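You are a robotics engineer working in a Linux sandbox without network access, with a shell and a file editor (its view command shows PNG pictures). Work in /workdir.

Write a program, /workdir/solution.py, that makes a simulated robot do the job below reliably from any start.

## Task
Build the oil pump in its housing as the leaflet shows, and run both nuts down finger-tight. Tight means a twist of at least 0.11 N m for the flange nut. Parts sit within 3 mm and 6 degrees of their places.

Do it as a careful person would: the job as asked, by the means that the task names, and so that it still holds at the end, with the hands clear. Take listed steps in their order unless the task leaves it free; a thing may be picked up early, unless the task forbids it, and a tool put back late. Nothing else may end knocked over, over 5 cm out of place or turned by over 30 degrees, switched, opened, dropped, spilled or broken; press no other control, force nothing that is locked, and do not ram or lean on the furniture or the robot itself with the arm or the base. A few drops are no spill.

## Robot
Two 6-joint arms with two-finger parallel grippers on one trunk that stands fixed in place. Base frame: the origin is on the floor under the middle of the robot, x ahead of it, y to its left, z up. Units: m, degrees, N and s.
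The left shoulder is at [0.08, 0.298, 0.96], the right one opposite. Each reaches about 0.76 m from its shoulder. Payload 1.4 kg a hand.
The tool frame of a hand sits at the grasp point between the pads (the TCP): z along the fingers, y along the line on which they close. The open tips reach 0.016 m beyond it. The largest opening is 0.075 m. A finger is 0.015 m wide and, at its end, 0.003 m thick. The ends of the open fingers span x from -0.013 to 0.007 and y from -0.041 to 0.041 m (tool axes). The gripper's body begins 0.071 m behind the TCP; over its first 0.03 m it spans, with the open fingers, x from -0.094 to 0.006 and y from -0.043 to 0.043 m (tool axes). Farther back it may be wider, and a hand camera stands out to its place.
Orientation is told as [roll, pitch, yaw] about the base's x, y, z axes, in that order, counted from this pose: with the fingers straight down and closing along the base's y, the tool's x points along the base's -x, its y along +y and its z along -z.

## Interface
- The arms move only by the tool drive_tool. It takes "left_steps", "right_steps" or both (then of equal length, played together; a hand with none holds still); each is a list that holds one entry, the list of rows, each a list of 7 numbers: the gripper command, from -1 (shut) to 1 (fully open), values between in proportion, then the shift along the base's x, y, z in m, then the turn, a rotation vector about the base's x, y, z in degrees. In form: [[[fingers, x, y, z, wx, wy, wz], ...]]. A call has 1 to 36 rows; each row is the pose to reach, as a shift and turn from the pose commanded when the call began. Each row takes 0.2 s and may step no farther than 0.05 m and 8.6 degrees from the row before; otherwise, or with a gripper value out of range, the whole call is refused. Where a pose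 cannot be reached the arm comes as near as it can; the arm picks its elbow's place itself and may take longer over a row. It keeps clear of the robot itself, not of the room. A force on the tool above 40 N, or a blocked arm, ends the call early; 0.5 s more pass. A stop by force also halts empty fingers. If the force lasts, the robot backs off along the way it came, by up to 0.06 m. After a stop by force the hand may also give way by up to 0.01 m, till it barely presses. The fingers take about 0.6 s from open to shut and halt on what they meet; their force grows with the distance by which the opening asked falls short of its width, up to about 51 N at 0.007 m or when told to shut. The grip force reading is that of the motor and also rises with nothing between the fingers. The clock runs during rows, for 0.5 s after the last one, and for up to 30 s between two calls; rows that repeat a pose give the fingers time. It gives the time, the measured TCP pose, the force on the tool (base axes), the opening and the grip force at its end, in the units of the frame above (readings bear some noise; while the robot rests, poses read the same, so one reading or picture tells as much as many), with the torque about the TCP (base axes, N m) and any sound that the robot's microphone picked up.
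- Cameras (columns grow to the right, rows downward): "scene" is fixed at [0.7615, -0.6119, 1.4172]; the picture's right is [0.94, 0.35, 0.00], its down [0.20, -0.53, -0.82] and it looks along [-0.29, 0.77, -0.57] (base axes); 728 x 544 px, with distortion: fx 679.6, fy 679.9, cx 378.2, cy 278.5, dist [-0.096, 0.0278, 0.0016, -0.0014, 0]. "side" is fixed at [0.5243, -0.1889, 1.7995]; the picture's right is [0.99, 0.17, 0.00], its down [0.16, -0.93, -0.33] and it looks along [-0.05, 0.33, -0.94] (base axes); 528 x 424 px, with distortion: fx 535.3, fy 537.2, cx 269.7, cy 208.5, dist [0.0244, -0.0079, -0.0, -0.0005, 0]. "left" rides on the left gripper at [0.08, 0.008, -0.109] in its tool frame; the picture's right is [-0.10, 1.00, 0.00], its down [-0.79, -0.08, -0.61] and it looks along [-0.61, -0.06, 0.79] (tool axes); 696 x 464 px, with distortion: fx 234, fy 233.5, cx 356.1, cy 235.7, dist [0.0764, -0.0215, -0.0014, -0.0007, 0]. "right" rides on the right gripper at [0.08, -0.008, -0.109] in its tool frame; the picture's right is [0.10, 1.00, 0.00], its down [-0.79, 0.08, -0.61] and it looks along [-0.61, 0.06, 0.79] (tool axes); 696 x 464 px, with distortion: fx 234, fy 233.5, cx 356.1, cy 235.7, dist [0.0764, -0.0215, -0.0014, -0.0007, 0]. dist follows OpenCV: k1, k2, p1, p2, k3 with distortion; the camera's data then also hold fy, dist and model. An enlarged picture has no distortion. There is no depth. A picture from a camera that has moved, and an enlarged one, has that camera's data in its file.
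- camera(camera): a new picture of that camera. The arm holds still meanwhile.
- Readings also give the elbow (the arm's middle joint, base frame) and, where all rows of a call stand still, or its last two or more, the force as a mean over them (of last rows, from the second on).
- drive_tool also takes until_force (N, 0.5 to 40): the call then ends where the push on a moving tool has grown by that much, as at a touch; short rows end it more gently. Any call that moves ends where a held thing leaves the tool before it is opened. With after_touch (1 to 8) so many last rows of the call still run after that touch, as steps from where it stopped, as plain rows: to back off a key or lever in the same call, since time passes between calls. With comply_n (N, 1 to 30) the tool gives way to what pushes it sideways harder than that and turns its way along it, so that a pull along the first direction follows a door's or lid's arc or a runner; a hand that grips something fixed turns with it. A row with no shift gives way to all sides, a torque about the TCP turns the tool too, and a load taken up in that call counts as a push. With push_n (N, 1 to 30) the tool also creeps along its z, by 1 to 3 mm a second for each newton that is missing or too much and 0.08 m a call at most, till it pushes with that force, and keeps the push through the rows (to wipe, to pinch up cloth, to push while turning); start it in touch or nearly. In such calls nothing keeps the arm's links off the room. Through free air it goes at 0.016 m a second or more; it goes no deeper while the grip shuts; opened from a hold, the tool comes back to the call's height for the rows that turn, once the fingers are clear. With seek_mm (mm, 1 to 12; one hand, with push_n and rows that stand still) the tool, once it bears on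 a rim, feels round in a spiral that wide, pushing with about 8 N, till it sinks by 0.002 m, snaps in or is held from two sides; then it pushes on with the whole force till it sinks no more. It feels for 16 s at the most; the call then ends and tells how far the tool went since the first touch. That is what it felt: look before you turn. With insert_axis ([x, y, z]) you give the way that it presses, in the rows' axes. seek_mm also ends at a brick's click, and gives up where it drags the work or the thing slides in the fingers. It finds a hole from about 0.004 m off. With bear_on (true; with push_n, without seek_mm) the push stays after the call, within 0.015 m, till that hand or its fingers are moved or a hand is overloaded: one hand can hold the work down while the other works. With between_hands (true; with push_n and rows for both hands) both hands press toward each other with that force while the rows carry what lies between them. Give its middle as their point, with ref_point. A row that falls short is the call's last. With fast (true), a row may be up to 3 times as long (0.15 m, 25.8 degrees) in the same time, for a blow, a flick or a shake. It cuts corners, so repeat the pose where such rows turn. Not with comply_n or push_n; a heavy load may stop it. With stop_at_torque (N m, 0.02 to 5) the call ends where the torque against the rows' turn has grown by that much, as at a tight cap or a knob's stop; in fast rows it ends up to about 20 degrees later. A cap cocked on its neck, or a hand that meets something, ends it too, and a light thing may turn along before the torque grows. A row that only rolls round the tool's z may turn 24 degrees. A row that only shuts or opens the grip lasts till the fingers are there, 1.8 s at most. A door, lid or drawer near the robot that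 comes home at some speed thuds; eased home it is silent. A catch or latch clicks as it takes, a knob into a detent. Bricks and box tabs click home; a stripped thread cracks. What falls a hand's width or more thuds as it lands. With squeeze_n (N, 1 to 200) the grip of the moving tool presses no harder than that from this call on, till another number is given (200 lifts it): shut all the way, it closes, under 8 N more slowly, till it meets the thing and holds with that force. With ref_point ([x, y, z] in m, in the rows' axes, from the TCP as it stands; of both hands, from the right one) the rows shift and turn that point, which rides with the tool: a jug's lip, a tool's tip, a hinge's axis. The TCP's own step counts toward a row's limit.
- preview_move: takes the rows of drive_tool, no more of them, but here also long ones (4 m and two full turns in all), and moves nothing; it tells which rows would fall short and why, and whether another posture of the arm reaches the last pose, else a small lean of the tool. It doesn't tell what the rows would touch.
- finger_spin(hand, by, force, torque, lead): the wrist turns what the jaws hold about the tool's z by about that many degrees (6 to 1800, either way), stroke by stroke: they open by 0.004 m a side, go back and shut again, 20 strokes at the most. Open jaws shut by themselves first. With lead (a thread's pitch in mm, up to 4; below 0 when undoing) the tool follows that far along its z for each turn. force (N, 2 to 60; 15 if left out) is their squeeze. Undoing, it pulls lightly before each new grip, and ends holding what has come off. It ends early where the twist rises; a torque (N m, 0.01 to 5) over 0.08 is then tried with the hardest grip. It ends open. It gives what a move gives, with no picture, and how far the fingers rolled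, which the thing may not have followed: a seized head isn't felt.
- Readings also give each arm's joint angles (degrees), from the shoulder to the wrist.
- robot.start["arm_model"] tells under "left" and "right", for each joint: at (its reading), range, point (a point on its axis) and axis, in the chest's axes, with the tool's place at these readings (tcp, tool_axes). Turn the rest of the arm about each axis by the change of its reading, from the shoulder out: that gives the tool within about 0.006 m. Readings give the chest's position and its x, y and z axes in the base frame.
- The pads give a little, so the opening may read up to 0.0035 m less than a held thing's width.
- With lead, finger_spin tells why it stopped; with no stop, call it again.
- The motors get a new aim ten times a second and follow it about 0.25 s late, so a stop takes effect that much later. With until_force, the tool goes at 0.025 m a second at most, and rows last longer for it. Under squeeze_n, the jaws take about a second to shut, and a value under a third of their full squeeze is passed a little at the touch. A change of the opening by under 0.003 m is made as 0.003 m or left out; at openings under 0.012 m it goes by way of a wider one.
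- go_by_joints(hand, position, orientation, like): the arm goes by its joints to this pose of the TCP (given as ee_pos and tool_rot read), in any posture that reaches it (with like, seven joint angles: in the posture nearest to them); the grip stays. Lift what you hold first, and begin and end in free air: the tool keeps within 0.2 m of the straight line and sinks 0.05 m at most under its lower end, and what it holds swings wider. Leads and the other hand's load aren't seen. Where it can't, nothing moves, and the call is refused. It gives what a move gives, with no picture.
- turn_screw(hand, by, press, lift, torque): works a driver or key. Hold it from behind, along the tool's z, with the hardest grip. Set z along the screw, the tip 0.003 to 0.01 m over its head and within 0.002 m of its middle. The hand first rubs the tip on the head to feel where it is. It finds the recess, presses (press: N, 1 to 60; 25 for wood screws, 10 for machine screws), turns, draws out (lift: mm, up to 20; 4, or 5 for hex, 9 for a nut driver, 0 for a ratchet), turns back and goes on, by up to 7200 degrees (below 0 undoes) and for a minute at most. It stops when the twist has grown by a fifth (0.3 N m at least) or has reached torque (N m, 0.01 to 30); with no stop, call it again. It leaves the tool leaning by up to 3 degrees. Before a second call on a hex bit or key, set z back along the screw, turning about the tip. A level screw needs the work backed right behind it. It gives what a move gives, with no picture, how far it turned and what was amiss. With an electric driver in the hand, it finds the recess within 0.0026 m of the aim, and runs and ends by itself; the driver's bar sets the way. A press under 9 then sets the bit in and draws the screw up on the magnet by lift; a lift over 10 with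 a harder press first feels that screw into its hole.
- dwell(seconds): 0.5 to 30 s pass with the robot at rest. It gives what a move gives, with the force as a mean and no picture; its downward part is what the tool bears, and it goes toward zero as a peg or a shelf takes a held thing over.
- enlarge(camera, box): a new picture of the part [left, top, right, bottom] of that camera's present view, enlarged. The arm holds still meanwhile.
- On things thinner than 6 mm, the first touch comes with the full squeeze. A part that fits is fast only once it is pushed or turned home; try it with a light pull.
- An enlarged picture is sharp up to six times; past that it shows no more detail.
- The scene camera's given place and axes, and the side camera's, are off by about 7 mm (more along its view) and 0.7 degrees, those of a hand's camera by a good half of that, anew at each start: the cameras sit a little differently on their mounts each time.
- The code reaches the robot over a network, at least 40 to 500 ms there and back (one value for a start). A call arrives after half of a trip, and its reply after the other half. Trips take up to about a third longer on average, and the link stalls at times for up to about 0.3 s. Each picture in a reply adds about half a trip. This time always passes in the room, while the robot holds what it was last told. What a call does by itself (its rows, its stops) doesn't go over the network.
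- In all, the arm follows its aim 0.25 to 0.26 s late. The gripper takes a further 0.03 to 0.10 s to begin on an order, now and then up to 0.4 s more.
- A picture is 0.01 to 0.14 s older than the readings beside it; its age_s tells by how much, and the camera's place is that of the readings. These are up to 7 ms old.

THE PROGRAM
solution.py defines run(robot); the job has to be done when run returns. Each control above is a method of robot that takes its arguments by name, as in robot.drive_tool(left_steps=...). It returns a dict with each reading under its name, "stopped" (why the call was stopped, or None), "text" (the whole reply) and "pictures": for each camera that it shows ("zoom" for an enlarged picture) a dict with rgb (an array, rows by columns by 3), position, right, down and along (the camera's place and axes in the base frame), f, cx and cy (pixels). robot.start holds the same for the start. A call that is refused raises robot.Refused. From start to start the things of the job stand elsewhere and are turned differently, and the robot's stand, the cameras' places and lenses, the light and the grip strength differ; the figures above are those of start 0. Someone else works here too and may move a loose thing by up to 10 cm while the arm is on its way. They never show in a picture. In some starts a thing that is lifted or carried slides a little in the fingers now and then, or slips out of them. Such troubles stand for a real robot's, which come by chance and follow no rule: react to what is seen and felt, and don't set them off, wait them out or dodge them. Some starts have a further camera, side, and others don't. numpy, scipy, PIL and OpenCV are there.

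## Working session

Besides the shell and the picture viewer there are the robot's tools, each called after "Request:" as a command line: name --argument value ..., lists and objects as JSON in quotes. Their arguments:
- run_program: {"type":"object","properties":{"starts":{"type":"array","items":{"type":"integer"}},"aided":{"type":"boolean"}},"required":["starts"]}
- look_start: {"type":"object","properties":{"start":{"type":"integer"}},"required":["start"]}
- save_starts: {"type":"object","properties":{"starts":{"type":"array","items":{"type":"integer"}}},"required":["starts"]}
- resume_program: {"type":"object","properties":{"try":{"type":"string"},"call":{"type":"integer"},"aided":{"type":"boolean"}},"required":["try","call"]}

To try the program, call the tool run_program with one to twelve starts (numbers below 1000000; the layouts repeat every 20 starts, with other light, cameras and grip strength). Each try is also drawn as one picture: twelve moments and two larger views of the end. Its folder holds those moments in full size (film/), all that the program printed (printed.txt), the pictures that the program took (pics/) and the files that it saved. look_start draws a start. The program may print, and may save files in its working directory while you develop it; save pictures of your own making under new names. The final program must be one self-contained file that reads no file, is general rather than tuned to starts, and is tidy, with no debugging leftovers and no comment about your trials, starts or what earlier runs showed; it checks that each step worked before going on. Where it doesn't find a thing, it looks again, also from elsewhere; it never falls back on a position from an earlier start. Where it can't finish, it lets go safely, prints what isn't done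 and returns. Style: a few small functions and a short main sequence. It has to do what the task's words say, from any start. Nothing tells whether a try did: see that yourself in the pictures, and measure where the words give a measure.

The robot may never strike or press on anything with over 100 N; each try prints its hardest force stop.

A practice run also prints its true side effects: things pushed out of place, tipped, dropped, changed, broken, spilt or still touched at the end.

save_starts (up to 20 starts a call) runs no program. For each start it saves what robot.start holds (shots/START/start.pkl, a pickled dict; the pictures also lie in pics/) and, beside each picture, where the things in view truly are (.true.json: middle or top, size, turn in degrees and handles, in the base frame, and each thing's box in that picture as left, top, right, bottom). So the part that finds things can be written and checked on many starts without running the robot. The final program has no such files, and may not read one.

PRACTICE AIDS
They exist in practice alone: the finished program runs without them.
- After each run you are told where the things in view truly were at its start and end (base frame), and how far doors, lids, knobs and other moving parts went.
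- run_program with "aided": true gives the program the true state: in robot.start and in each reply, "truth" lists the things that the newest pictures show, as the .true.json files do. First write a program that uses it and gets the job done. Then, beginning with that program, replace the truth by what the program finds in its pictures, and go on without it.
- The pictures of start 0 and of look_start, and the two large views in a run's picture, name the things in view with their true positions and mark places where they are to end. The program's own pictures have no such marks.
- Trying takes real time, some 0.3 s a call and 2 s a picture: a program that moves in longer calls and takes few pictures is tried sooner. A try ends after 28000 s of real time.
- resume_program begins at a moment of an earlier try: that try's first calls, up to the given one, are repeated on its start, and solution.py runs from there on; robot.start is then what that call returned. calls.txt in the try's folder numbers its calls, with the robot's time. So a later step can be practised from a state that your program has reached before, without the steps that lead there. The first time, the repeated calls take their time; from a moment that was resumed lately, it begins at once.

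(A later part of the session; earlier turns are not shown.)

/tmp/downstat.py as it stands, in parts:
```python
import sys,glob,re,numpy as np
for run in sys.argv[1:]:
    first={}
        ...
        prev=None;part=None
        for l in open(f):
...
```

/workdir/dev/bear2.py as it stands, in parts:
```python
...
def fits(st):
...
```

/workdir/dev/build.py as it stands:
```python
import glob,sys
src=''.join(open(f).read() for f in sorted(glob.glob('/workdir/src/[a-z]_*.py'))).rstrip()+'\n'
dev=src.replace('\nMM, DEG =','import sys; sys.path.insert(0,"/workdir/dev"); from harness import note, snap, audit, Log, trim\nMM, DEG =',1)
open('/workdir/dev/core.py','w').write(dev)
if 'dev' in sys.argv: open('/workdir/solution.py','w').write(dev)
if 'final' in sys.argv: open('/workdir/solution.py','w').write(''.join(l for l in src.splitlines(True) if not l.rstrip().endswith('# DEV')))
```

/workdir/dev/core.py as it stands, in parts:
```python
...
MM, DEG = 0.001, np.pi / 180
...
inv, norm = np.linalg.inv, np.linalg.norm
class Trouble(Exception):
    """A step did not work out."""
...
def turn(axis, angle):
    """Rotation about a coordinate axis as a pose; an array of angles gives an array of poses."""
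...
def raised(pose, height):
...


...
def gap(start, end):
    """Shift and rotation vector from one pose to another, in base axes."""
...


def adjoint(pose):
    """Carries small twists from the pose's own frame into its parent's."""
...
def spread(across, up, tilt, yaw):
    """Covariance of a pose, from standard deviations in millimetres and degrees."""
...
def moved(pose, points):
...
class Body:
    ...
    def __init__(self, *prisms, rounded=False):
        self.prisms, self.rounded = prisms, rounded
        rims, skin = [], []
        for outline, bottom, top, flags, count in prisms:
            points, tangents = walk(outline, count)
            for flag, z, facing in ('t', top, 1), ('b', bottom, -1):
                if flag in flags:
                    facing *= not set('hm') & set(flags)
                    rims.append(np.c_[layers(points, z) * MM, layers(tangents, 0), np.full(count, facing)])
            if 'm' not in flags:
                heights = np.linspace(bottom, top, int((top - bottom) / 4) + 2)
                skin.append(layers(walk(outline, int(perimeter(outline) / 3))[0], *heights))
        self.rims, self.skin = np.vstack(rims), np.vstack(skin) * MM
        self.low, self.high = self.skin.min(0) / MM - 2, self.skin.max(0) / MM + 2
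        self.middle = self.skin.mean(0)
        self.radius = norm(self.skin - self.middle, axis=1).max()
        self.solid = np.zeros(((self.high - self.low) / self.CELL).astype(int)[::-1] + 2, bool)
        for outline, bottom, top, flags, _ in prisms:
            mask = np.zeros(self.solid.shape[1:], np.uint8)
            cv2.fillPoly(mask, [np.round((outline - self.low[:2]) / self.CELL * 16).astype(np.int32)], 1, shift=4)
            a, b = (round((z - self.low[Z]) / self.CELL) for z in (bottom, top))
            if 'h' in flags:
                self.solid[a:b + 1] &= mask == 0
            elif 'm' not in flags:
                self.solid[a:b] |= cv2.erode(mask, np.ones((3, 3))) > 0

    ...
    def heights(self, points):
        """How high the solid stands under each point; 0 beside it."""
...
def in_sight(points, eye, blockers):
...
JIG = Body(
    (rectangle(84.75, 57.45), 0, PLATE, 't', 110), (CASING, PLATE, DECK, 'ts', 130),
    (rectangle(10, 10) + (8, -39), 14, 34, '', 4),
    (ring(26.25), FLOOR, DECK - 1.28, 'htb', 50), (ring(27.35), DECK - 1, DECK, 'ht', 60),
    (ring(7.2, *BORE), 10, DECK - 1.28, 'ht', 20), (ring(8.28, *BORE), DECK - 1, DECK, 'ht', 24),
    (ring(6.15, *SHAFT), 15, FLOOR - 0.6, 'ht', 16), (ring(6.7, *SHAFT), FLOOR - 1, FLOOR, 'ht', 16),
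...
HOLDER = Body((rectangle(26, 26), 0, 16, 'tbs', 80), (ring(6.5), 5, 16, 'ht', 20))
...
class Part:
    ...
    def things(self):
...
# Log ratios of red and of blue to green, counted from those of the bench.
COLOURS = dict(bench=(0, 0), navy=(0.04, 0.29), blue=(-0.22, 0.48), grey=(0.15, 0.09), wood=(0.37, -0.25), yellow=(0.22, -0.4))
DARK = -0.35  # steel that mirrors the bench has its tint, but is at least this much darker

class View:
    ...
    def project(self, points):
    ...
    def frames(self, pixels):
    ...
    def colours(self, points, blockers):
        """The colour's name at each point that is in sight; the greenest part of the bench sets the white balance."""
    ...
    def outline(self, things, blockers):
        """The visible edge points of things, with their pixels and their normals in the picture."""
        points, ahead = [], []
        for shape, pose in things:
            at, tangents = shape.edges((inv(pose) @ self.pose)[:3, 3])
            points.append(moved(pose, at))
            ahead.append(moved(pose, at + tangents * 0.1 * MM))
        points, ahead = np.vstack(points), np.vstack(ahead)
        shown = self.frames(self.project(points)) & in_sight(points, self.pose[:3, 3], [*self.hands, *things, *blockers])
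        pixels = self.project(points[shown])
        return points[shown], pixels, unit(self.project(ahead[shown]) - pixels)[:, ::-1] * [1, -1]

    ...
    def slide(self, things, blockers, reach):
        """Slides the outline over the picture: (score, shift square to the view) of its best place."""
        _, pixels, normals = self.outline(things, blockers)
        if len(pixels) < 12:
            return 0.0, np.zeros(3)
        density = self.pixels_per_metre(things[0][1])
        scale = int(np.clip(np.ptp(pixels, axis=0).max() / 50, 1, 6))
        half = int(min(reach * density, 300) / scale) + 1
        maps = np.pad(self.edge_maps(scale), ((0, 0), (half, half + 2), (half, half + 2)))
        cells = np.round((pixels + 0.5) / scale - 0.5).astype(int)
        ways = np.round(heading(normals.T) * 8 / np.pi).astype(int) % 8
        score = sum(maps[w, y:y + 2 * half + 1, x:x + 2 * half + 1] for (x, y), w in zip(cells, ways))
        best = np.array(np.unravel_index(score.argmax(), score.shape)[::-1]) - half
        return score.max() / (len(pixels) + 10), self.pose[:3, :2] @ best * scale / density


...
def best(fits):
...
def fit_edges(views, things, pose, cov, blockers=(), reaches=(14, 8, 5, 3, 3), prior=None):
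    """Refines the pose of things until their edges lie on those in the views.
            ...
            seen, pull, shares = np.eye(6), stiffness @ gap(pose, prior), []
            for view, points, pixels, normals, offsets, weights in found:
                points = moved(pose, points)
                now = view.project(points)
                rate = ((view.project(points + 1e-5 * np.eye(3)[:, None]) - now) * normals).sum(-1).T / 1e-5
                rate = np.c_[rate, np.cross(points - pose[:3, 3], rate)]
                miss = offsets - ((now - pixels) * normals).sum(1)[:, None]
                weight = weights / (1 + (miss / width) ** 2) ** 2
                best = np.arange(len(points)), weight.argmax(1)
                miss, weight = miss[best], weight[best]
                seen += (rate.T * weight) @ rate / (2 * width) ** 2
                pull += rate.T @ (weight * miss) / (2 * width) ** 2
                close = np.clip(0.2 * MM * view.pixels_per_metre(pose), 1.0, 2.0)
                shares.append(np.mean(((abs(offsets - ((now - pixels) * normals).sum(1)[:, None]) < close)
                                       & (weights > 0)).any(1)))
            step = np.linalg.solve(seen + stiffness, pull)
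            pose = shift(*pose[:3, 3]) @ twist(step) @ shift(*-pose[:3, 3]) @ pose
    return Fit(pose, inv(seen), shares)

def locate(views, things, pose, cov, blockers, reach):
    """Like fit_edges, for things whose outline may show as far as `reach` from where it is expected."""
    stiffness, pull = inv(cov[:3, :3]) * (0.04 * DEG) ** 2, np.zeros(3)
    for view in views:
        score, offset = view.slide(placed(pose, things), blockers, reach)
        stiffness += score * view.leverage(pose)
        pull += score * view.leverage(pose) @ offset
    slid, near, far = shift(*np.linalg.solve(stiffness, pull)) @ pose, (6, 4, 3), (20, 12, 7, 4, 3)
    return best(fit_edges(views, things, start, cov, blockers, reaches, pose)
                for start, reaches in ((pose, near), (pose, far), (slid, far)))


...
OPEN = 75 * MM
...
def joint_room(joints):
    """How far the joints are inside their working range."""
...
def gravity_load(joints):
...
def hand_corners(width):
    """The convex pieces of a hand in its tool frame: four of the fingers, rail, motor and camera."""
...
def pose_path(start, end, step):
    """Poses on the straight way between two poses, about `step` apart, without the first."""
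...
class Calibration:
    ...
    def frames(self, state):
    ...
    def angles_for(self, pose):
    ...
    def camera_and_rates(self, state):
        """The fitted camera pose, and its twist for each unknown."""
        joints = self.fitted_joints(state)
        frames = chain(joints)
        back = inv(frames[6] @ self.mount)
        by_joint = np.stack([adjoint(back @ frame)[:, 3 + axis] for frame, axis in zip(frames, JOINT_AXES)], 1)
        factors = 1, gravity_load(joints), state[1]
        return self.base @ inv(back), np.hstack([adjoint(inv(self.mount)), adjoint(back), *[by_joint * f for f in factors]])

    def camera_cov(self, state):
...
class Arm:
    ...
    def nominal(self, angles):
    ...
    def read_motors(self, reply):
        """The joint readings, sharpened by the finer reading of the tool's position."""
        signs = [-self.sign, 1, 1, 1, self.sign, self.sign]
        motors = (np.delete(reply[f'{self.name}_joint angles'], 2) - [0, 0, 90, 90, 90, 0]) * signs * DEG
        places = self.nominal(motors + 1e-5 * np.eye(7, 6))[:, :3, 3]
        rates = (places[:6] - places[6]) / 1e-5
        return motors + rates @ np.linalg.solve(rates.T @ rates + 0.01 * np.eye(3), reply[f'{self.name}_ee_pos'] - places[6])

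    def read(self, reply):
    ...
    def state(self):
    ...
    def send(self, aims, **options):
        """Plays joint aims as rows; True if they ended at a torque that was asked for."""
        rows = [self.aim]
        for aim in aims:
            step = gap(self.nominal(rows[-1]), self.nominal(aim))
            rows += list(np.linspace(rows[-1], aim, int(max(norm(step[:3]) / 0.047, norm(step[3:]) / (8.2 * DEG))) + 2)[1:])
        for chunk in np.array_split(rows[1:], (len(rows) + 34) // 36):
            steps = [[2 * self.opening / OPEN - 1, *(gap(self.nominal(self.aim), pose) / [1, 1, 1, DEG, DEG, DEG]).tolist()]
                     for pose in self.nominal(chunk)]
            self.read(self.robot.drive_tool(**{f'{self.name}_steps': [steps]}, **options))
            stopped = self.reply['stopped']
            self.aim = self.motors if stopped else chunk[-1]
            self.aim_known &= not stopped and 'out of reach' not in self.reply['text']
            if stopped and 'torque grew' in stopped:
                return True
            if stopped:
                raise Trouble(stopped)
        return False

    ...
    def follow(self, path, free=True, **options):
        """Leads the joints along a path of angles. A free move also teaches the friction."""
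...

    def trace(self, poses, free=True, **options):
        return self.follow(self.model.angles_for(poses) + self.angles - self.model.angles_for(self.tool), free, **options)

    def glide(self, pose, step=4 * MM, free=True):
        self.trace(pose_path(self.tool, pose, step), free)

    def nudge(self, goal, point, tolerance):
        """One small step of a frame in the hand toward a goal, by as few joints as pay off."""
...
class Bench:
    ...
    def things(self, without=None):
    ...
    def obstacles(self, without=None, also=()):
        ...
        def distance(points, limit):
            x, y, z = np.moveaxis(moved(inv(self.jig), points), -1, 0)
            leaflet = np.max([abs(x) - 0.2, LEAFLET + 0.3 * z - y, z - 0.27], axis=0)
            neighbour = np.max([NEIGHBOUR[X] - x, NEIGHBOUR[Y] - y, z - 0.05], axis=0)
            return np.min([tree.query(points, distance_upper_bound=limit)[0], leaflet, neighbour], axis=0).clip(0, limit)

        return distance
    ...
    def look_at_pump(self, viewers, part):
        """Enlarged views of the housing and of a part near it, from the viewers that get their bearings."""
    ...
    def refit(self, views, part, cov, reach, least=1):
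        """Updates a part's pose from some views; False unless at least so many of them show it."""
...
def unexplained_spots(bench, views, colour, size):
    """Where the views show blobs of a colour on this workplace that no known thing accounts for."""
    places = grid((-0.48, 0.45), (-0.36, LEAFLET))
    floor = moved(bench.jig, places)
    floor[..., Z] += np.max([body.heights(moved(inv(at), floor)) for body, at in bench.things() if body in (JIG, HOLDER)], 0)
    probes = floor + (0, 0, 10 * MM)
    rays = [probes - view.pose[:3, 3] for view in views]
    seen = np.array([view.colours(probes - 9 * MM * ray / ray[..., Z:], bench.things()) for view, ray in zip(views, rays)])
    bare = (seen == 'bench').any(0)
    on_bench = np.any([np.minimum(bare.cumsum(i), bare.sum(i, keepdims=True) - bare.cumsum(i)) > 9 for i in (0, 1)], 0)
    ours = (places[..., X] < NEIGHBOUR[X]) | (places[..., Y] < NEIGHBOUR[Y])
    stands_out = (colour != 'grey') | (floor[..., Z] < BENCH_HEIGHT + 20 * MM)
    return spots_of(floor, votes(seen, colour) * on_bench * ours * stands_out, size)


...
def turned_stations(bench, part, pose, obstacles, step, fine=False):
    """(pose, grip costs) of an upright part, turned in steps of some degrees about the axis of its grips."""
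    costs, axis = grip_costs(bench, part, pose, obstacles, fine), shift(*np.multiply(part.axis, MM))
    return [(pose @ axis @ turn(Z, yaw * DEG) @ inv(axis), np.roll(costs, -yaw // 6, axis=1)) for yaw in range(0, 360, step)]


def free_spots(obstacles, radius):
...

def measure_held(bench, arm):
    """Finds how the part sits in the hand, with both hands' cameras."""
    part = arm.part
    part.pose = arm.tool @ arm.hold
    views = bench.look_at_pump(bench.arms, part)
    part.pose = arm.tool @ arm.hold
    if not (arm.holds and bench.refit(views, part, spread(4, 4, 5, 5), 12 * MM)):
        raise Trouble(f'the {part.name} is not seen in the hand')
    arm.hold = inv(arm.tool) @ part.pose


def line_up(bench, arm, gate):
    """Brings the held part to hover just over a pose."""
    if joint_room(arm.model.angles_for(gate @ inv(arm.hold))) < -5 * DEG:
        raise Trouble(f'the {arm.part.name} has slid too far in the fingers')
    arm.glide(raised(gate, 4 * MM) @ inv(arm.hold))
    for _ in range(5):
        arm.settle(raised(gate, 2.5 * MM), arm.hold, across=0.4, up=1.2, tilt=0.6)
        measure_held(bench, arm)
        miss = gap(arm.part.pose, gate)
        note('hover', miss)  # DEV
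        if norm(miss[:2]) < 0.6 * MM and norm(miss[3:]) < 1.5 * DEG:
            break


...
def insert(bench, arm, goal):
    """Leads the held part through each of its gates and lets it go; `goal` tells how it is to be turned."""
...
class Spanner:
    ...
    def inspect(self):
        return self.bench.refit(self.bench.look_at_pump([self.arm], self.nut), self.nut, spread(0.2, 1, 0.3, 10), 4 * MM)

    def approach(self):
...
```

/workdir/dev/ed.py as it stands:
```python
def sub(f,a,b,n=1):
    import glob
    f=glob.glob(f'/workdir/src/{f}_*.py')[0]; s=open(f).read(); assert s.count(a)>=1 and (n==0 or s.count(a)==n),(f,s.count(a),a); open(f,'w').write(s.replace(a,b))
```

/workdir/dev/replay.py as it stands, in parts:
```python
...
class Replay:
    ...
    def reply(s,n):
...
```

```bash
cd /workdir/dev; cp -r ../src /workdir/dev/src26; cat > /tmp/e.py <<'E'
from ed import sub
# 1: plausibility
sub('c','''    return best(fit_edges(views, things, start, cov, blockers, reaches, pose)
                for start, reaches in ((pose, near), (pose, far), (slid, far)))
''','''    fits = [fit_edges(views, things, start, cov, blockers, reaches, pose)
            for start, reaches in ((pose, near), (pose, far), (slid, far))]
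    surprise = [gap(pose, fit.pose) @ inv(cov) @ gap(pose, fit.pose) for fit in fits]
    return fits[np.argmax([fit.quality for fit in fits] - 0.015 * np.minimum(surprise, 10))]
''')
sub('i',"bench.refit(views, part, spread(4, 4, 5, 5), 12 * MM)","bench.refit(views, part, spread(4, 2.5, 5, 5), 12 * MM)")
# 2, 3
sub('i','''    """Brings the held part to hover just over a pose."""
    if joint_room(arm.model.angles_for(gate @ inv(arm.hold))) < -5 * DEG:
        raise Trouble(f'the {arm.part.name} has slid too far in the fingers')
    arm.glide(raised(gate, 4 * MM) @ inv(arm.hold))
    for _ in range(5):
''','''    """Brings the held part to hover just over a pose, in steps that teach the friction for those that follow."""
    check_reach(arm, gate)
    for height in 12, 8, 4:
        arm.glide(raised(gate, height * MM) @ inv(arm.hold), 2 * MM)
    for _ in range(5):
''')
sub('i','''        measure_held(bench, arm)
        miss = gap(arm.part.pose, gate)
''','''        measure_held(bench, arm)
        check_reach(arm, gate)
        miss = gap(arm.part.pose, gate)
''')
sub('i','''def line_up(bench, arm, gate):''','''def check_reach(arm, pose):
    if joint_room(arm.model.angles_for(pose @ inv(arm.hold))) < -5 * DEG:
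        raise Trouble(f'the {arm.part.name} has slid too far in the fingers')


def line_up(bench, arm, gate):''')
# long lines
sub('c','''COLOURS = dict(bench=(0, 0), navy=(0.04, 0.29), blue=(-0.22, 0.48), grey=(0.15, 0.09), wood=(0.37, -0.25), yellow=(0.22, -0.4))''',
'''COLOURS = dict(bench=(0, 0), navy=(0.04, 0.29), blue=(-0.22, 0.48),
               grey=(0.15, 0.09), wood=(0.37, -0.25), yellow=(0.22, -0.4))''')
sub('c','''        shown = self.frames(self.project(points)) & in_sight(points, self.pose[:3, 3], [*self.hands, *things, *blockers])
''','''        shown = self.frames(self.project(points))
        shown &= in_sight(points, self.pose[:3, 3], [*self.hands, *things, *blockers])
''')
sub('d','''    skin = []
    for corners, counts in zip(hand_corners(width), 2 * [(9, 2, 5)] + 2 * [(6, 2, 6)] + [(7, 7, 2), (3, 3, 7), (4, 4, 4)]):
''','''    skin, densities = [], 2 * [(9, 2, 5)] + 2 * [(6, 2, 6)] + [(7, 7, 2), (3, 3, 7), (4, 4, 4)]
    for corners, counts in zip(hand_corners(width), densities):
''')
sub('d','''        factors = 1, gravity_load(joints), state[1]
        return self.base @ inv(back), np.hstack([adjoint(inv(self.mount)), adjoint(back), *[by_joint * f for f in factors]])
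''','''        rates = adjoint(inv(self.mount)), adjoint(back), by_joint, by_joint * gravity_load(joints), by_joint * state[1]
        return self.base @ inv(back), np.hstack(rates)
''')
sub('d','''        rates = (places[:6] - places[6]) / 1e-5
        return motors + rates @ np.linalg.solve(rates.T @ rates + 0.01 * np.eye(3), reply[f'{self.name}_ee_pos'] - places[6])
''','''        rates, miss = (places[:6] - places[6]) / 1e-5, reply[f'{self.name}_ee_pos'] - places[6]
        return motors + rates @ np.linalg.solve(rates.T @ rates + 0.01 * np.eye(3), miss)
''')
sub('d','''            rows += list(np.linspace(rows[-1], aim, int(max(norm(step[:3]) / 0.047, norm(step[3:]) / (8.2 * DEG))) + 2)[1:])
''','''            count = int(max(norm(step[:3]) / 0.047, norm(step[3:]) / (8.2 * DEG))) + 1
            rows += list(np.linspace(rows[-1], aim, count + 1)[1:])
''')
sub('d','''            steps = [[2 * self.opening / OPEN - 1, *(gap(self.nominal(self.aim), pose) / [1, 1, 1, DEG, DEG, DEG]).tolist()]
                     for pose in self.nominal(chunk)]
''','''            shifts = [gap(self.nominal(self.aim), pose) / [1, 1, 1, DEG, DEG, DEG] for pose in self.nominal(chunk)]
            steps = np.insert(shifts, 0, 2 * self.opening / OPEN - 1, axis=1).tolist()
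''')
sub('d','''        return self.follow(self.model.angles_for(poses) + self.angles - self.model.angles_for(self.tool), free, **options)

    def glide(self, pose, step=4 * MM, free=True):
        self.trace(pose_path(self.tool, pose, step), free)
''','''XXX''')
sub('d','''    def trace(self, poses, free=True, **options):
XXX''','''    def glide(self, pose, step=4 * MM, free=True):
        path = self.model.angles_for(pose_path(self.tool, pose, step))
        self.follow(path + self.angles - self.model.angles_for(self.tool), free)
''')
sub('e','''            return np.min([tree.query(points, distance_upper_bound=limit)[0], leaflet, neighbour], axis=0).clip(0, limit)
''','''            nearest = tree.query(points, distance_upper_bound=limit)[0]
            return np.min([nearest, leaflet, neighbour], axis=0).clip(0, limit)
''')
sub('g','''    floor[..., Z] += np.max([body.heights(moved(inv(at), floor)) for body, at in bench.things() if body in (JIG, HOLDER)], 0)
''','''    floor[..., Z] += np.max([body.heights(moved(inv(at), floor))
                             for body, at in bench.things() if body in (JIG, HOLDER)], axis=0)
''')
sub('g','''    seen = np.array([view.colours(probes - 9 * MM * ray / ray[..., Z:], bench.things()) for view, ray in zip(views, rays)])
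''','''    seen = np.array([view.colours(probes - 9 * MM * ray / ray[..., Z:], bench.things())
                     for view, ray in zip(views, rays)])
''')
sub('h','''    return [(pose @ axis @ turn(Z, yaw * DEG) @ inv(axis), np.roll(costs, -yaw // 6, axis=1)) for yaw in range(0, 360, step)]
''','''    return [(pose @ axis @ turn(Z, yaw * DEG) @ inv(axis), np.roll(costs, -yaw // 6, axis=1))
            for yaw in range(0, 360, step)]
''')
sub('j','''        return self.bench.refit(self.bench.look_at_pump([self.arm], self.nut), self.nut, spread(0.2, 1, 0.3, 10), 4 * MM)
''','''        views = self.bench.look_at_pump([self.arm], self.nut)
        self.bench.refit(views, self.nut, spread(0.2, 1, 0.3, 10), 4 * MM)
''')
sub('c','''                best = np.arange(len(points)), weight.argmax(1)
                miss, weight = miss[best], weight[best]
''','''                likeliest = np.arange(len(points)), weight.argmax(1)
                miss, weight = miss[likeliest], weight[likeliest]
''')
sub('c','''        best = np.array(np.unravel_index(score.argmax(), score.shape)[::-1]) - half
        return score.max() / (len(pixels) + 10), self.pose[:3, :2] @ best * scale / density
''','''        peak = np.array(np.unravel_index(score.argmax(), score.shape)[::-1]) - half
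        return score.max() / (len(pixels) + 10), self.pose[:3, :2] @ peak * scale / density
''')
E
PYTHONPATH=.:$PYTHONPATH python /tmp/e.py; grep -n "trace(" ../src/*.py; python build.py; grep -hv "# DEV" ../src/*.py | awk 'length>120'; cat smoke.py | head -70
```

```text
../src/e_bench.py:77:        rough = locate([view], self.landmarks(), self.jig, cov, (), min(3 * np.sqrt(np.trace(cov[:3, :3])), 0.08))
from t4 import *
import core,sys
def send(s,aims,**o):
    for a in aims: m=np.clip(s.motors,a-FRICTION,a+FRICTION); s.trail=np.clip(s.trail+(s.motors-m)/np.maximum(PLAY,1e-4),-1,1); s.motors=m
    s.aim=aims[-1]; s.width=max(s.opening,(CUR[0].width-1)*MM); s.reply[s.name+'_torque']=[0,0,.5]; s.reply[s.name+"_grip_force"]=50
    return bool(o) and CUR[0].pose[2,3]<.7918
Arm.send=send; Arm.take_over=lambda s:0
Bench.refit=lambda *a:True; Bench.take_bearing=lambda *a:True; core.forget_moved=lambda *a:False
CUR=[pump_parts()[0]]
def sv(b,p):
    CUR[0]=p
    if p.pose is None: p.pose=p.goal
core.survey=sv; sd=core.set_down
def sd2(b,a,g): a.part.goal=g; sd(b,a,g)
core.set_down=sd2
core.note=lambda *a:print(*map(__import__('harness').fmt,a)) if a[0] in sys.argv[2:] else 0
b=fake(int(sys.argv[1])); R=b.robot; R.camera=lambda camera:R.start; R.enlarge=lambda camera,box:dict(pictures=dict(zoom=R.start['pictures'][camera])); R.Refused=KeyboardInterrupt
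for p in b.parts: persist(b,bring,p)
for p in b.parts[-2:]: persist(b,run_down,p)
```

```bash
cd /workdir/dev; sed -i 's/Bench.refit=lambda \*a:True/Bench.refit=lambda *a,**k:True/' smoke.py; time python smoke.py 12 plan TROUBLE 2>&1 | tail -15; python build.py dev; cp core.py core27.py; ls mode.*; df -h /workdir | tail -1
```

```text
plan outer rotor 1.6789 left 12 24 True [0.52 0.07 0.78]
plan inner rotor 1.0531 left 252 24 True [0.52 0.07 0.76]
plan plunger 1.7285 left 36 30 True [0.54 0.11 0.78]
plan spring 2.0781 left 84 30 True [0.54 0.11 0.78]
plan cover 2.798 left 84 42 True [0.52 0.07 0.79]
plan first nut 2.8278 left 30 30 True [0.54 0.02 0.8 ]
plan second nut 2.0228 left 270 24 True [0.5  0.12 0.8 ]
mode.off
/dev/vda        252G  3.5G   78G   5% /
real	0m17.433s
user	0m17.201s
sys	0m0.359s
```

Request:
run_program --starts '[502,504,515,525,527,528,530,531,532,534,538,539]'

```text
start 502: the program ran to its end; ended at 1821 s after 967 calls; force stops 0; side effects: none; picture: runs/027_start502/film.png
truly, at the start (base frame, m): outer rotor middle [0.466, 0.297, 0.75], turned -8.0 degrees; inner rotor middle [0.667, -0.155, 0.774], turned -99.0 degrees; relief plunger middle [0.349, 0.234, 0.75], turned -141.0 degrees; relief spring middle [0.422, 0.015, 0.751], turned -177.0 degrees; pump cover middle [0.486, -0.189, 0.752], turned -45.0 degrees; flange nut middle [0.432, -0.092, 0.745], turned -58.0 degrees; flange nut middle [0.672, -0.068, 0.745], turned -92.0 degrees; panel cover middle [0.49, -0.47, 0.768], turned -90.0 degrees; fan relay middle [0.63, -0.444, 0.764], turned -90.0 degrees; fan relay middle [0.63, -0.392, 0.764], turned -90.0 degrees; pump relay middle [0.63, -0.496, 0.764], turned -90.0 degrees; horn relay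 middle [0.63, -0.548, 0.764], turned -90.0 degrees
truly, at the end (base frame, m): inner rotor middle [0.52, -0.034, 0.79], turned -89.0 degrees; pump cover middle [0.519, -0.03, 0.796], turned -90.0 degrees; flange nut middle [0.537, -0.077, 0.796], turned -73.0 degrees; flange nut middle [0.503, 0.017, 0.796], turned -116.0 degrees; panel cover middle [0.49, -0.47, 0.768], turned -90.0 degrees; pump relay middle [0.63, -0.496, 0.764], turned -90.0 degrees; fan relay middle [0.63, -0.444, 0.764], turned -90.0 degrees; horn relay middle [0.63, -0.548, 0.764], turned -90.0 degrees; fan relay middle [0.63, -0.392, 0.764], turned -90.0 degrees
Setback: the second nut does not go in
The pump is built and both nuts are tight.

start 504: the program ran to its end; ended at 1493 s after 727 calls; force stops 0; side effects: none; picture: runs/027_start504/film.png
truly, at the start (base frame, m): outer rotor middle [0.57, 0.186, 0.75], turned -2.0 degrees; inner rotor middle [0.531, -0.208, 0.782], turned 28.0 degrees; relief plunger middle [0.517, 0.078, 0.75], turned 1.0 degrees; relief spring middle [0.661, 0.057, 0.751], turned 6.0 degrees; pump cover middle [0.439, -0.014, 0.752], turned -31.0 degrees; flange nut middle [0.569, -0.339, 0.745], turned 43.0 degrees; flange nut middle [0.618, -0.21, 0.745], turned -73.0 degrees; panel cover middle [0.49, -0.57, 0.768], turned -90.0 degrees; fan relay middle [0.63, -0.492, 0.764], turned -90.0 degrees; fan relay middle [0.63, -0.544, 0.764], turned -90.0 degrees; pump relay middle [0.63, -0.596, 0.764], turned -90.0 degrees
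truly, at the end (base frame, m): inner rotor middle [0.52, -0.134, 0.79], turned -3.0 degrees; pump cover middle [0.52, -0.131, 0.796], turned -90.0 degrees; flange nut middle [0.537, -0.177, 0.796], turned 25.0 degrees; flange nut middle [0.503, -0.083, 0.796], turned -76.0 degrees; panel cover middle [0.49, -0.57, 0.768], turned -90.0 degrees; fan relay middle [0.63, -0.492, 0.764], turned -90.0 degrees; fan relay middle [0.63, -0.544, 0.764], turned -90.0 degrees; pump relay middle [0.63, -0.596, 0.764], turned -90.0 degrees; horn relay middle [0.63, -0.648, 0.764], turned -90.0 degrees
The pump is built and both nuts are tight.

start 515: the program ran to its end; ended at 1756 s after 857 calls; force stops 0; side effects: none; picture: runs/027_start515/film.png
truly, at the start (base frame, m): outer rotor middle [0.479, 0.214, 0.75], turned 144.0 degrees; inner rotor middle [0.467, -0.198, 0.774], turned 2.0 degrees; relief plunger middle [0.446, -0.15, 0.75], turned 145.0 degrees; relief spring middle [0.441, 0.063, 0.751], turned -171.0 degrees; pump cover middle [0.635, -0.137, 0.752], turned 155.0 degrees; flange nut middle [0.609, -0.263, 0.745], turned -156.0 degrees; flange nut middle [0.423, -0.099, 0.745], turned 116.0 degrees; panel cover middle [0.49, -0.47, 0.768], turned -90.0 degrees; pump relay middle [0.63, -0.496, 0.764], turned -90.0 degrees; fan relay middle [0.63, -0.444, 0.764], turned -90.0 degrees; horn relay middle [0.63, -0.548, 0.764], turned -90.0 degrees; fan relay middle [0.63, -0.392, 0.764], turned -90.0 degrees
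truly, at the end (base frame, m): inner rotor middle [0.52, -0.034, 0.79], turned -2.0 degrees; pump cover middle [0.521, -0.03, 0.796], turned -90.0 degrees; flange nut middle [0.503, 0.017, 0.796], turned -119.0 degrees; flange nut middle [0.537, -0.077, 0.796], turned 102.0 degrees; panel cover middle [0.49, -0.47, 0.768], turned -90.0 degrees; pump relay middle [0.63, -0.496, 0.764], turned -90.0 degrees; fan relay middle [0.63, -0.444, 0.764], turned -90.0 degrees; horn relay middle [0.63, -0.548, 0.764], turned -90.0 degrees; fan relay middle [0.63, -0.392, 0.764], turned -90.0 degrees
Setback: the cover has slid too far in the fingers
The pump is built and both nuts are tight.

start 525: the program ran to its end; ended at 1549 s after 769 calls; force stops 0; side effects: none; picture: runs/027_start525/film.png
truly, at the start (base frame, m): outer rotor middle [0.326, -0.222, 0.75], turned -73.0 degrees; inner rotor middle [0.508, -0.147, 0.774], turned 68.0 degrees; relief plunger middle [0.32, 0.2, 0.75], turned 140.0 degrees; relief spring middle [0.337, 0.16, 0.751], turned -63.0 degrees; pump cover middle [0.595, -0.183, 0.752], turned -96.0 degrees; flange nut middle [0.476, -0.224, 0.745], turned -100.0 degrees; flange nut middle [0.427, -0.206, 0.745], turned -17.0 degrees; panel cover middle [0.49, -0.47, 0.768], turned -90.0 degrees; fan relay middle [0.63, -0.392, 0.764], turned -90.0 degrees; fan relay middle [0.63, -0.444, 0.764], turned -90.0 degrees
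truly, at the end (base frame, m): inner rotor middle [0.52, -0.034, 0.79], turned 91.0 degrees; pump cover middle [0.519, -0.031, 0.796], turned -90.0 degrees; flange nut middle [0.537, -0.077, 0.796], turned -83.0 degrees; flange nut middle [0.503, 0.017, 0.796], turned -1.0 degrees; panel cover middle [0.49, -0.47, 0.768], turned -90.0 degrees; pump relay middle [0.63, -0.496, 0.764], turned -90.0 degrees; fan relay middle [0.63, -0.444, 0.764], turned -90.0 degrees; horn relay middle [0.63, -0.548, 0.764], turned -90.0 degrees; fan relay middle [0.63, -0.392, 0.764], turned -90.0 degrees
Setback: stopped in row 6 (right hand): the held thing left the tool; the commanded pose is now the measured one
The pump is built and both nuts are tight.

start 527: the program ran to its end; ended at 1307 s after 686 calls; force stops 0; side effects: none; picture: runs/027_start527/film.png
truly, at the start (base frame, m): outer rotor middle [0.465, 0.148, 0.75], turned 137.0 degrees; inner rotor middle [0.411, 0.329, 0.774], turned -112.0 degrees; relief plunger middle [0.406, 0.262, 0.75], turned 122.0 degrees; relief spring middle [0.566, 0.286, 0.751], turned 137.0 degrees; pump cover middle [0.471, -0.137, 0.752], turned -109.0 degrees; flange nut middle [0.623, -0.198, 0.745], turned -93.0 degrees; flange nut middle [0.578, -0.193, 0.745], turned 106.0 degrees; panel cover middle [0.49, -0.42, 0.768], turned -90.0 degrees; pump relay middle [0.63, -0.446, 0.764], turned -90.0 degrees; horn relay middle [0.63, -0.498, 0.764], turned -90.0 degrees; fan relay middle [0.63, -0.394, 0.764], turned -90.0 degrees; fan relay middle [0.63, -0.342, 0.764], turned -90.0 degrees
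truly, at the end (base frame, m): inner rotor middle [0.52, 0.016, 0.79], turned 180.0 degrees; pump cover middle [0.52, 0.02, 0.796], turned -90.0 degrees; flange nut middle [0.537, -0.027, 0.796], turned -66.0 degrees; flange nut middle [0.503, 0.067, 0.796], turned 121.0 degrees; panel cover middle [0.49, -0.42, 0.768], turned -90.0 degrees; horn relay middle [0.63, -0.498, 0.764], turned -90.0 degrees; pump relay middle [0.63, -0.446, 0.764], turned -90.0 degrees; fan relay middle [0.63, -0.394, 0.764], turned -90.0 degrees; fan relay middle [0.63, -0.342, 0.764], turned -90.0 degrees
The pump is built and both nuts are tight.

start 528: the program ran to its end; ended at 1692 s after 786 calls; force stops 0; side effects: none; picture: runs/027_start528/film.png
truly, at the start (base frame, m): outer rotor middle [0.358, 0.14, 0.75], turned -106.0 degrees; inner rotor middle [0.669, -0.093, 0.774], turned -99.0 degrees; relief plunger middle [0.502, 0.146, 0.75], turned 104.0 degrees; relief spring middle [0.602, 0.022, 0.751], turned -113.0 degrees; pump cover middle [0.348, 0.024, 0.752], turned -50.0 degrees; flange nut middle [0.642, -0.157, 0.745], turned 82.0 degrees; flange nut middle [0.453, -0.034, 0.745], turned -123.0 degrees; panel cover middle [0.49, -0.47, 0.768], turned -90.0 degrees; fan relay middle [0.63, -0.444, 0.764], turned -90.0 degrees; fan relay middle [0.63, -0.392, 0.764], turned -90.0 degrees; pump relay middle [0.63, -0.496, 0.764], turned -90.0 degrees; horn relay middle [0.63, -0.548, 0.764], turned -90.0 degrees
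truly, at the end (base frame, m): inner rotor middle [0.52, -0.034, 0.79], turned -90.0 degrees; pump cover middle [0.519, -0.03, 0.796], turned -90.0 degrees; flange nut middle [0.537, -0.077, 0.796], turned 97.0 degrees; flange nut middle [0.503, 0.017, 0.796], turned -172.0 degrees; panel cover middle [0.49, -0.47, 0.768], turned -90.0 degrees; pump relay middle [0.63, -0.496, 0.764], turned -90.0 degrees; fan relay middle [0.63, -0.444, 0.764], turned -90.0 degrees; horn relay middle [0.63, -0.548, 0.764], turned -90.0 degrees; fan relay middle [0.63, -0.392, 0.764], turned -90.0 degrees
Setback: the outer rotor is not where it was
The pump is built and both nuts are tight.

start 530: the program ran to its end; ended at 1400 s after 731 calls; force stops 0; side effects: none; picture: runs/027_start530/film.png
truly, at the start (base frame, m): outer rotor middle [0.425, 0.131, 0.75], turned 42.0 degrees; inner rotor middle [0.349, -0.191, 0.774], turned -150.0 degrees; relief plunger middle [0.432, -0.232, 0.75], turned 155.0 degrees; relief spring middle [0.555, 0.11, 0.751], turned -142.0 degrees; pump cover middle [0.618, -0.259, 0.752], turned 84.0 degrees; flange nut middle [0.485, 0.031, 0.745], turned -112.0 degrees; flange nut middle [0.385, -0.298, 0.745], turned 1.0 degrees; panel cover middle [0.49, -0.57, 0.768], turned -90.0 degrees
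truly, at the end (base frame, m): inner rotor middle [0.52, -0.134, 0.79], turned -180.0 degrees; pump cover middle [0.52, -0.131, 0.796], turned -90.0 degrees; flange nut middle [0.503, -0.083, 0.796], turned -139.0 degrees; flange nut middle [0.537, -0.177, 0.796], turned 20.0 degrees; panel cover middle [0.49, -0.57, 0.768], turned -90.0 degrees; fan relay middle [0.63, -0.492, 0.764], turned -90.0 degrees; fan relay middle [0.63, -0.544, 0.764], turned -90.0 degrees; pump relay middle [0.63, -0.596, 0.764], turned -90.0 degrees; horn relay middle [0.63, -0.648, 0.764], turned -90.0 degrees
The pump is built and both nuts are tight.

start 531: the program ran to its end; ended at 1508 s after 812 calls; force stops 0; side effects: none; picture: runs/027_start531/film.png
truly, at the start (base frame, m): outer rotor middle [0.387, 0.219, 0.75], turned -143.0 degrees; inner rotor middle [0.536, 0.272, 0.774], turned 134.0 degrees; relief plunger middle [0.483, 0.341, 0.75], turned -141.0 degrees; relief spring middle [0.403, -0.076, 0.751], turned 120.0 degrees; pump cover middle [0.625, 0.007, 0.752], turned -88.0 degrees; flange nut middle [0.303, -0.189, 0.745], turned -73.0 degrees; flange nut middle [0.504, 0.157, 0.745], turned -178.0 degrees; panel cover middle [0.49, -0.42, 0.768], turned -90.0 degrees; fan relay middle [0.63, -0.394, 0.764], turned -90.0 degrees; pump relay middle [0.63, -0.446, 0.764], turned -90.0 degrees; fan relay middle [0.63, -0.342, 0.764], turned -90.0 degrees; horn relay middle [0.63, -0.498, 0.764], turned -90.0 degrees
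truly, at the end (base frame, m): inner rotor middle [0.52, 0.016, 0.79], turned 89.0 degrees; pump cover middle [0.519, 0.019, 0.796], turned -90.0 degrees; flange nut middle [0.537, -0.027, 0.796], turned -27.0 degrees; flange nut middle [0.503, 0.067, 0.796], turned 157.0 degrees; panel cover middle [0.49, -0.42, 0.768], turned -90.0 degrees; horn relay middle [0.63, -0.498, 0.764], turned -90.0 degrees; pump relay middle [0.63, -0.446, 0.764], turned -90.0 degrees; fan relay middle [0.63, -0.394, 0.764], turned -90.0 degrees; fan relay middle [0.63, -0.342, 0.764], turned -90.0 degrees
Setback: stopped in row 7 (left hand): the held thing left the tool; the commanded pose is now the measured one
Setback: stopped in row 13 (left hand): the held thing left the tool; the commanded pose is now the measured one
The pump is built and both nuts are tight.

start 532: the program ran to its end; ended at 1796 s after 949 calls; force stops 0; side effects: none; picture: runs/027_start532/film.png
truly, at the start (base frame, m): outer rotor middle [0.395, 0.156, 0.75], turned -50.0 degrees; inner rotor middle [0.288, 0.146, 0.774], turned 50.0 degrees; relief plunger middle [0.52, 0.31, 0.75], turned -32.0 degrees; relief spring middle [0.633, 0.197, 0.751], turned -94.0 degrees; pump cover middle [0.616, 0.005, 0.752], turned -84.0 degrees; flange nut middle [0.372, 0.085, 0.745], turned 59.0 degrees; flange nut middle [0.435, -0.007, 0.745], turned -46.0 degrees; panel cover middle [0.49, -0.37, 0.768], turned -90.0 degrees; pump relay middle [0.63, -0.396, 0.764], turned -90.0 degrees; horn relay middle [0.63, -0.448, 0.764], turned -90.0 degrees; fan relay middle [0.63, -0.344, 0.764], turned -90.0 degrees; fan relay middle [0.63, -0.292, 0.764], turned -90.0 degrees
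truly, at the end (base frame, m): inner rotor middle [0.52, 0.066, 0.79], turned 90.0 degrees; pump cover middle [0.52, 0.069, 0.796], turned -90.0 degrees; flange nut middle [0.503, 0.117, 0.796], turned 52.0 degrees; flange nut middle [0.537, 0.023, 0.796], turned -71.0 degrees; panel cover middle [0.49, -0.37, 0.768], turned -90.0 degrees; horn relay middle [0.63, -0.448, 0.764], turned -90.0 degrees; pump relay middle [0.63, -0.396, 0.764], turned -90.0 degrees; fan relay middle [0.63, -0.344, 0.764], turned -90.0 degrees
Setback: something has been moved
The pump is built and both nuts are tight.

start 534: the program ran to its end; ended at 2012 s after 1011 calls; force stops 0; side effects: none; picture: runs/027_start534/film.png
truly, at the start (base frame, m): outer rotor middle [0.642, -0.073, 0.75], turned -111.0 degrees; inner rotor middle [0.474, 0.153, 0.753], turned -89.0 degrees; relief plunger middle [0.564, 0.196, 0.75], turned -156.0 degrees; relief spring middle [0.671, 0.027, 0.751], turned 116.0 degrees; pump cover middle [0.416, 0.043, 0.752], turned 76.0 degrees; flange nut middle [0.526, -0.233, 0.745], turned 8.0 degrees; flange nut middle [0.405, -0.3, 0.745], turned -98.0 degrees; panel cover middle [0.49, -0.47, 0.768], turned -90.0 degrees
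truly, at the end (base frame, m): inner rotor middle [0.52, -0.034, 0.79], turned 0.0 degrees; pump cover middle [0.52, -0.031, 0.796], turned -91.0 degrees; flange nut middle [0.537, -0.077, 0.796], turned 38.0 degrees; flange nut middle [0.503, 0.017, 0.796], turned -126.0 degrees; panel cover middle [0.49, -0.47, 0.768], turned -90.0 degrees; pump relay middle [0.63, -0.496, 0.764], turned -90.0 degrees; horn relay middle [0.63, -0.548, 0.764], turned -90.0 degrees; fan relay middle [0.63, -0.444, 0.764], turned -90.0 degrees; fan relay middle [0.63, -0.392, 0.764], turned -90.0 degrees
Setback: the outer rotor does not get between the fingers
Setback: the spring does not get between the fingers
Setback: the second nut does not get between the fingers
Setback: the grip missed the first nut
The pump is built and both nuts are tight.

start 538: the program ran to its end; ended at 1519 s after 740 calls; force stops 0; side effects: none; picture: runs/027_start538/film.png
truly, at the start (base frame, m): outer rotor middle [0.628, 0.018, 0.75], turned 119.0 degrees; inner rotor middle [0.387, 0.196, 0.774], turned -36.0 degrees; relief plunger middle [0.449, 0.116, 0.75], turned -53.0 degrees; relief spring middle [0.455, -0.005, 0.751], turned 22.0 degrees; pump cover middle [0.46, -0.186, 0.752], turned 106.0 degrees; flange nut middle [0.443, 0.065, 0.745], turned 76.0 degrees; flange nut middle [0.406, 0.096, 0.745], turned 159.0 degrees; panel cover middle [0.49, -0.47, 0.768], turned -90.0 degrees
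truly, at the end (base frame, m): inner rotor middle [0.52, -0.034, 0.79], turned -90.0 degrees; pump cover middle [0.519, -0.03, 0.796], turned -90.0 degrees; flange nut middle [0.537, -0.077, 0.796], turned 102.0 degrees; flange nut middle [0.503, 0.017, 0.796], turned 155.0 degrees; panel cover middle [0.49, -0.47, 0.768], turned -90.0 degrees; pump relay middle [0.63, -0.496, 0.764], turned -90.0 degrees; horn relay middle [0.63, -0.548, 0.764], turned -90.0 degrees; fan relay middle [0.63, -0.444, 0.764], turned -90.0 degrees; fan relay middle [0.63, -0.392, 0.764], turned -90.0 degrees
The pump is built and both nuts are tight.

start 539: the program ran to its end; ended at 1641 s after 724 calls; force stops 0; side effects: none; picture: runs/027_start539/film.png
truly, at the start (base frame, m): outer rotor middle [0.517, -0.06, 0.75], turned -69.0 degrees; inner rotor middle [0.44, 0.229, 0.774], turned -163.0 degrees; relief plunger middle [0.639, 0.235, 0.75], turned -161.0 degrees; relief spring middle [0.506, 0.259, 0.751], turned 17.0 degrees; pump cover middle [0.417, -0.171, 0.752], turned 0.0 degrees; flange nut middle [0.437, 0.076, 0.745], turned 40.0 degrees; flange nut middle [0.465, 0.169, 0.745], turned -9.0 degrees; panel cover middle [0.49, -0.37, 0.768], turned -90.0 degrees; fan relay middle [0.63, -0.292, 0.764], turned -90.0 degrees
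truly, at the end (base frame, m): inner rotor middle [0.52, 0.066, 0.79], turned -180.0 degrees; pump cover middle [0.519, 0.07, 0.796], turned -90.0 degrees; flange nut middle [0.537, 0.023, 0.796], turned 39.0 degrees; flange nut middle [0.503, 0.117, 0.796], turned 13.0 degrees; panel cover middle [0.49, -0.37, 0.768], turned -90.0 degrees; horn relay middle [0.63, -0.448, 0.764], turned -90.0 degrees; pump relay middle [0.63, -0.396, 0.764], turned -90.0 degrees; fan relay middle [0.63, -0.344, 0.764], turned -90.0 degrees; fan relay middle [0.63, -0.292, 0.764], turned -90.0 degrees
Setback: something has been moved
The pump is built and both nuts are tight.
```

```bash
cd /workdir/dev; python downstat.py 027; ./nutstat 027; grep -n "TROUBLE" ../runs/027_start5{02,34,15,25,31}/log.txt | cut -c1-150
```

```text
027
   outer rotor 12 [0.77 1.42 1.63 2.45]
   inner rotor 12 [0.99 1.31 1.49 1.93]
   plunger 12 [0.59 0.7  0.78 1.05]
   spring 13 [0.87 1.13 1.51 1.78]
   cover 25 [0.85 1.29 1.45 2.41]
   first nut 15 [0.92 1.11 1.32 2.22]
   second nut 20 [1.02 1.44 2.74 3.37]
027_start502 1/120/60/30 h51.70 120->105 x10 n0/19 |  0/120/0/36 h51.57 125->122 x4 n0/20 | 
027_start504 1/180/18/24 h51.49 129->126 x4 n0/14 |  1/180/30/24 h51.39 134->132 x4 n0/14 | 
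027_start515 1/120/60/30 h51.49 121->99 x14 n0/19 |  0/120/0/36 h51.61 122->119 x4 n0/20 | 
027_start525 1/120/60/30 h51.52 119->95 x12 n0/19 |  0/120/0/36 h51.46 122->118 x6 n0/20 | 
027_start527 1/120/60/30 h51.11 121->112 x10 n0/19 |  0/180/336/24 h51.52 145->143 x4 n0/14 | 
027_start528 1/120/60/30 h51.26 121->95 x14 n0/19 |  0/120/0/30 h51.48 69->67 x4 n0/20 | 
027_start530 1/180/18/24 h51.59 183->180 x4 n0/14 |  1/180/30/24 h51.43 133->130 x4 n0/14 | 
027_start531 1/120/66/36 h51.62 92->83 x10 n0/20 |  0/180/336/24 h51.63 183->178 x6 n0/14 | 
027_start532 1/60/96/36 h51.52 13->11 x4 n0/38 |  0/180/342/18 h51.42 131->129 x4 n0/14 | 
027_start534 1/120/60/30 1/120/60/30 h51.39 120->97 x16 n0/19 |  0/120/0/36 h51.43 120->111 x10 n0/19 | 
027_start538 1/120/60/30 h50.93 120->101 x10 n0/19 |  1/120/66/36 h50.67 90->87 x4 n0/20 | 
027_start539 0/120/0/30 h51.42 119->97 x16 n0/19 |  0/180/342/24 h51.56 179->151 x10 n0/13 | 
../runs/027_start502/log.txt:742:[568 925] TROUBLE the second nut does not go in
../runs/027_start534/log.txt:98:[74 130] TROUBLE the outer rotor does not get between the fingers
../runs/027_start534/log.txt:516:[379 655] TROUBLE the spring does not get between the fingers
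../runs/027_start534/log.txt:827:[620 1093] TROUBLE the second nut does not get between the fingers
../runs/027_start534/log.txt:921:[701 1233] TROUBLE the grip missed the first nut
../runs/027_start515/log.txt:465:[342 578] TROUBLE the cover has slid too far in the fingers
../runs/027_start525/log.txt:152:[98 162] TROUBLE stopped in row 6 (right hand): the held thing left the tool; the commanded pose is now the measured 
../runs/027_start531/log.txt:95:[69 111] TROUBLE stopped in row 7 (left hand): the held thing left the tool; the commanded pose is now the measured on
../runs/027_start531/log.txt:425:[285 453] TROUBLE stopped in row 13 (left hand): the held thing left the tool; the commanded pose is now the measured
```

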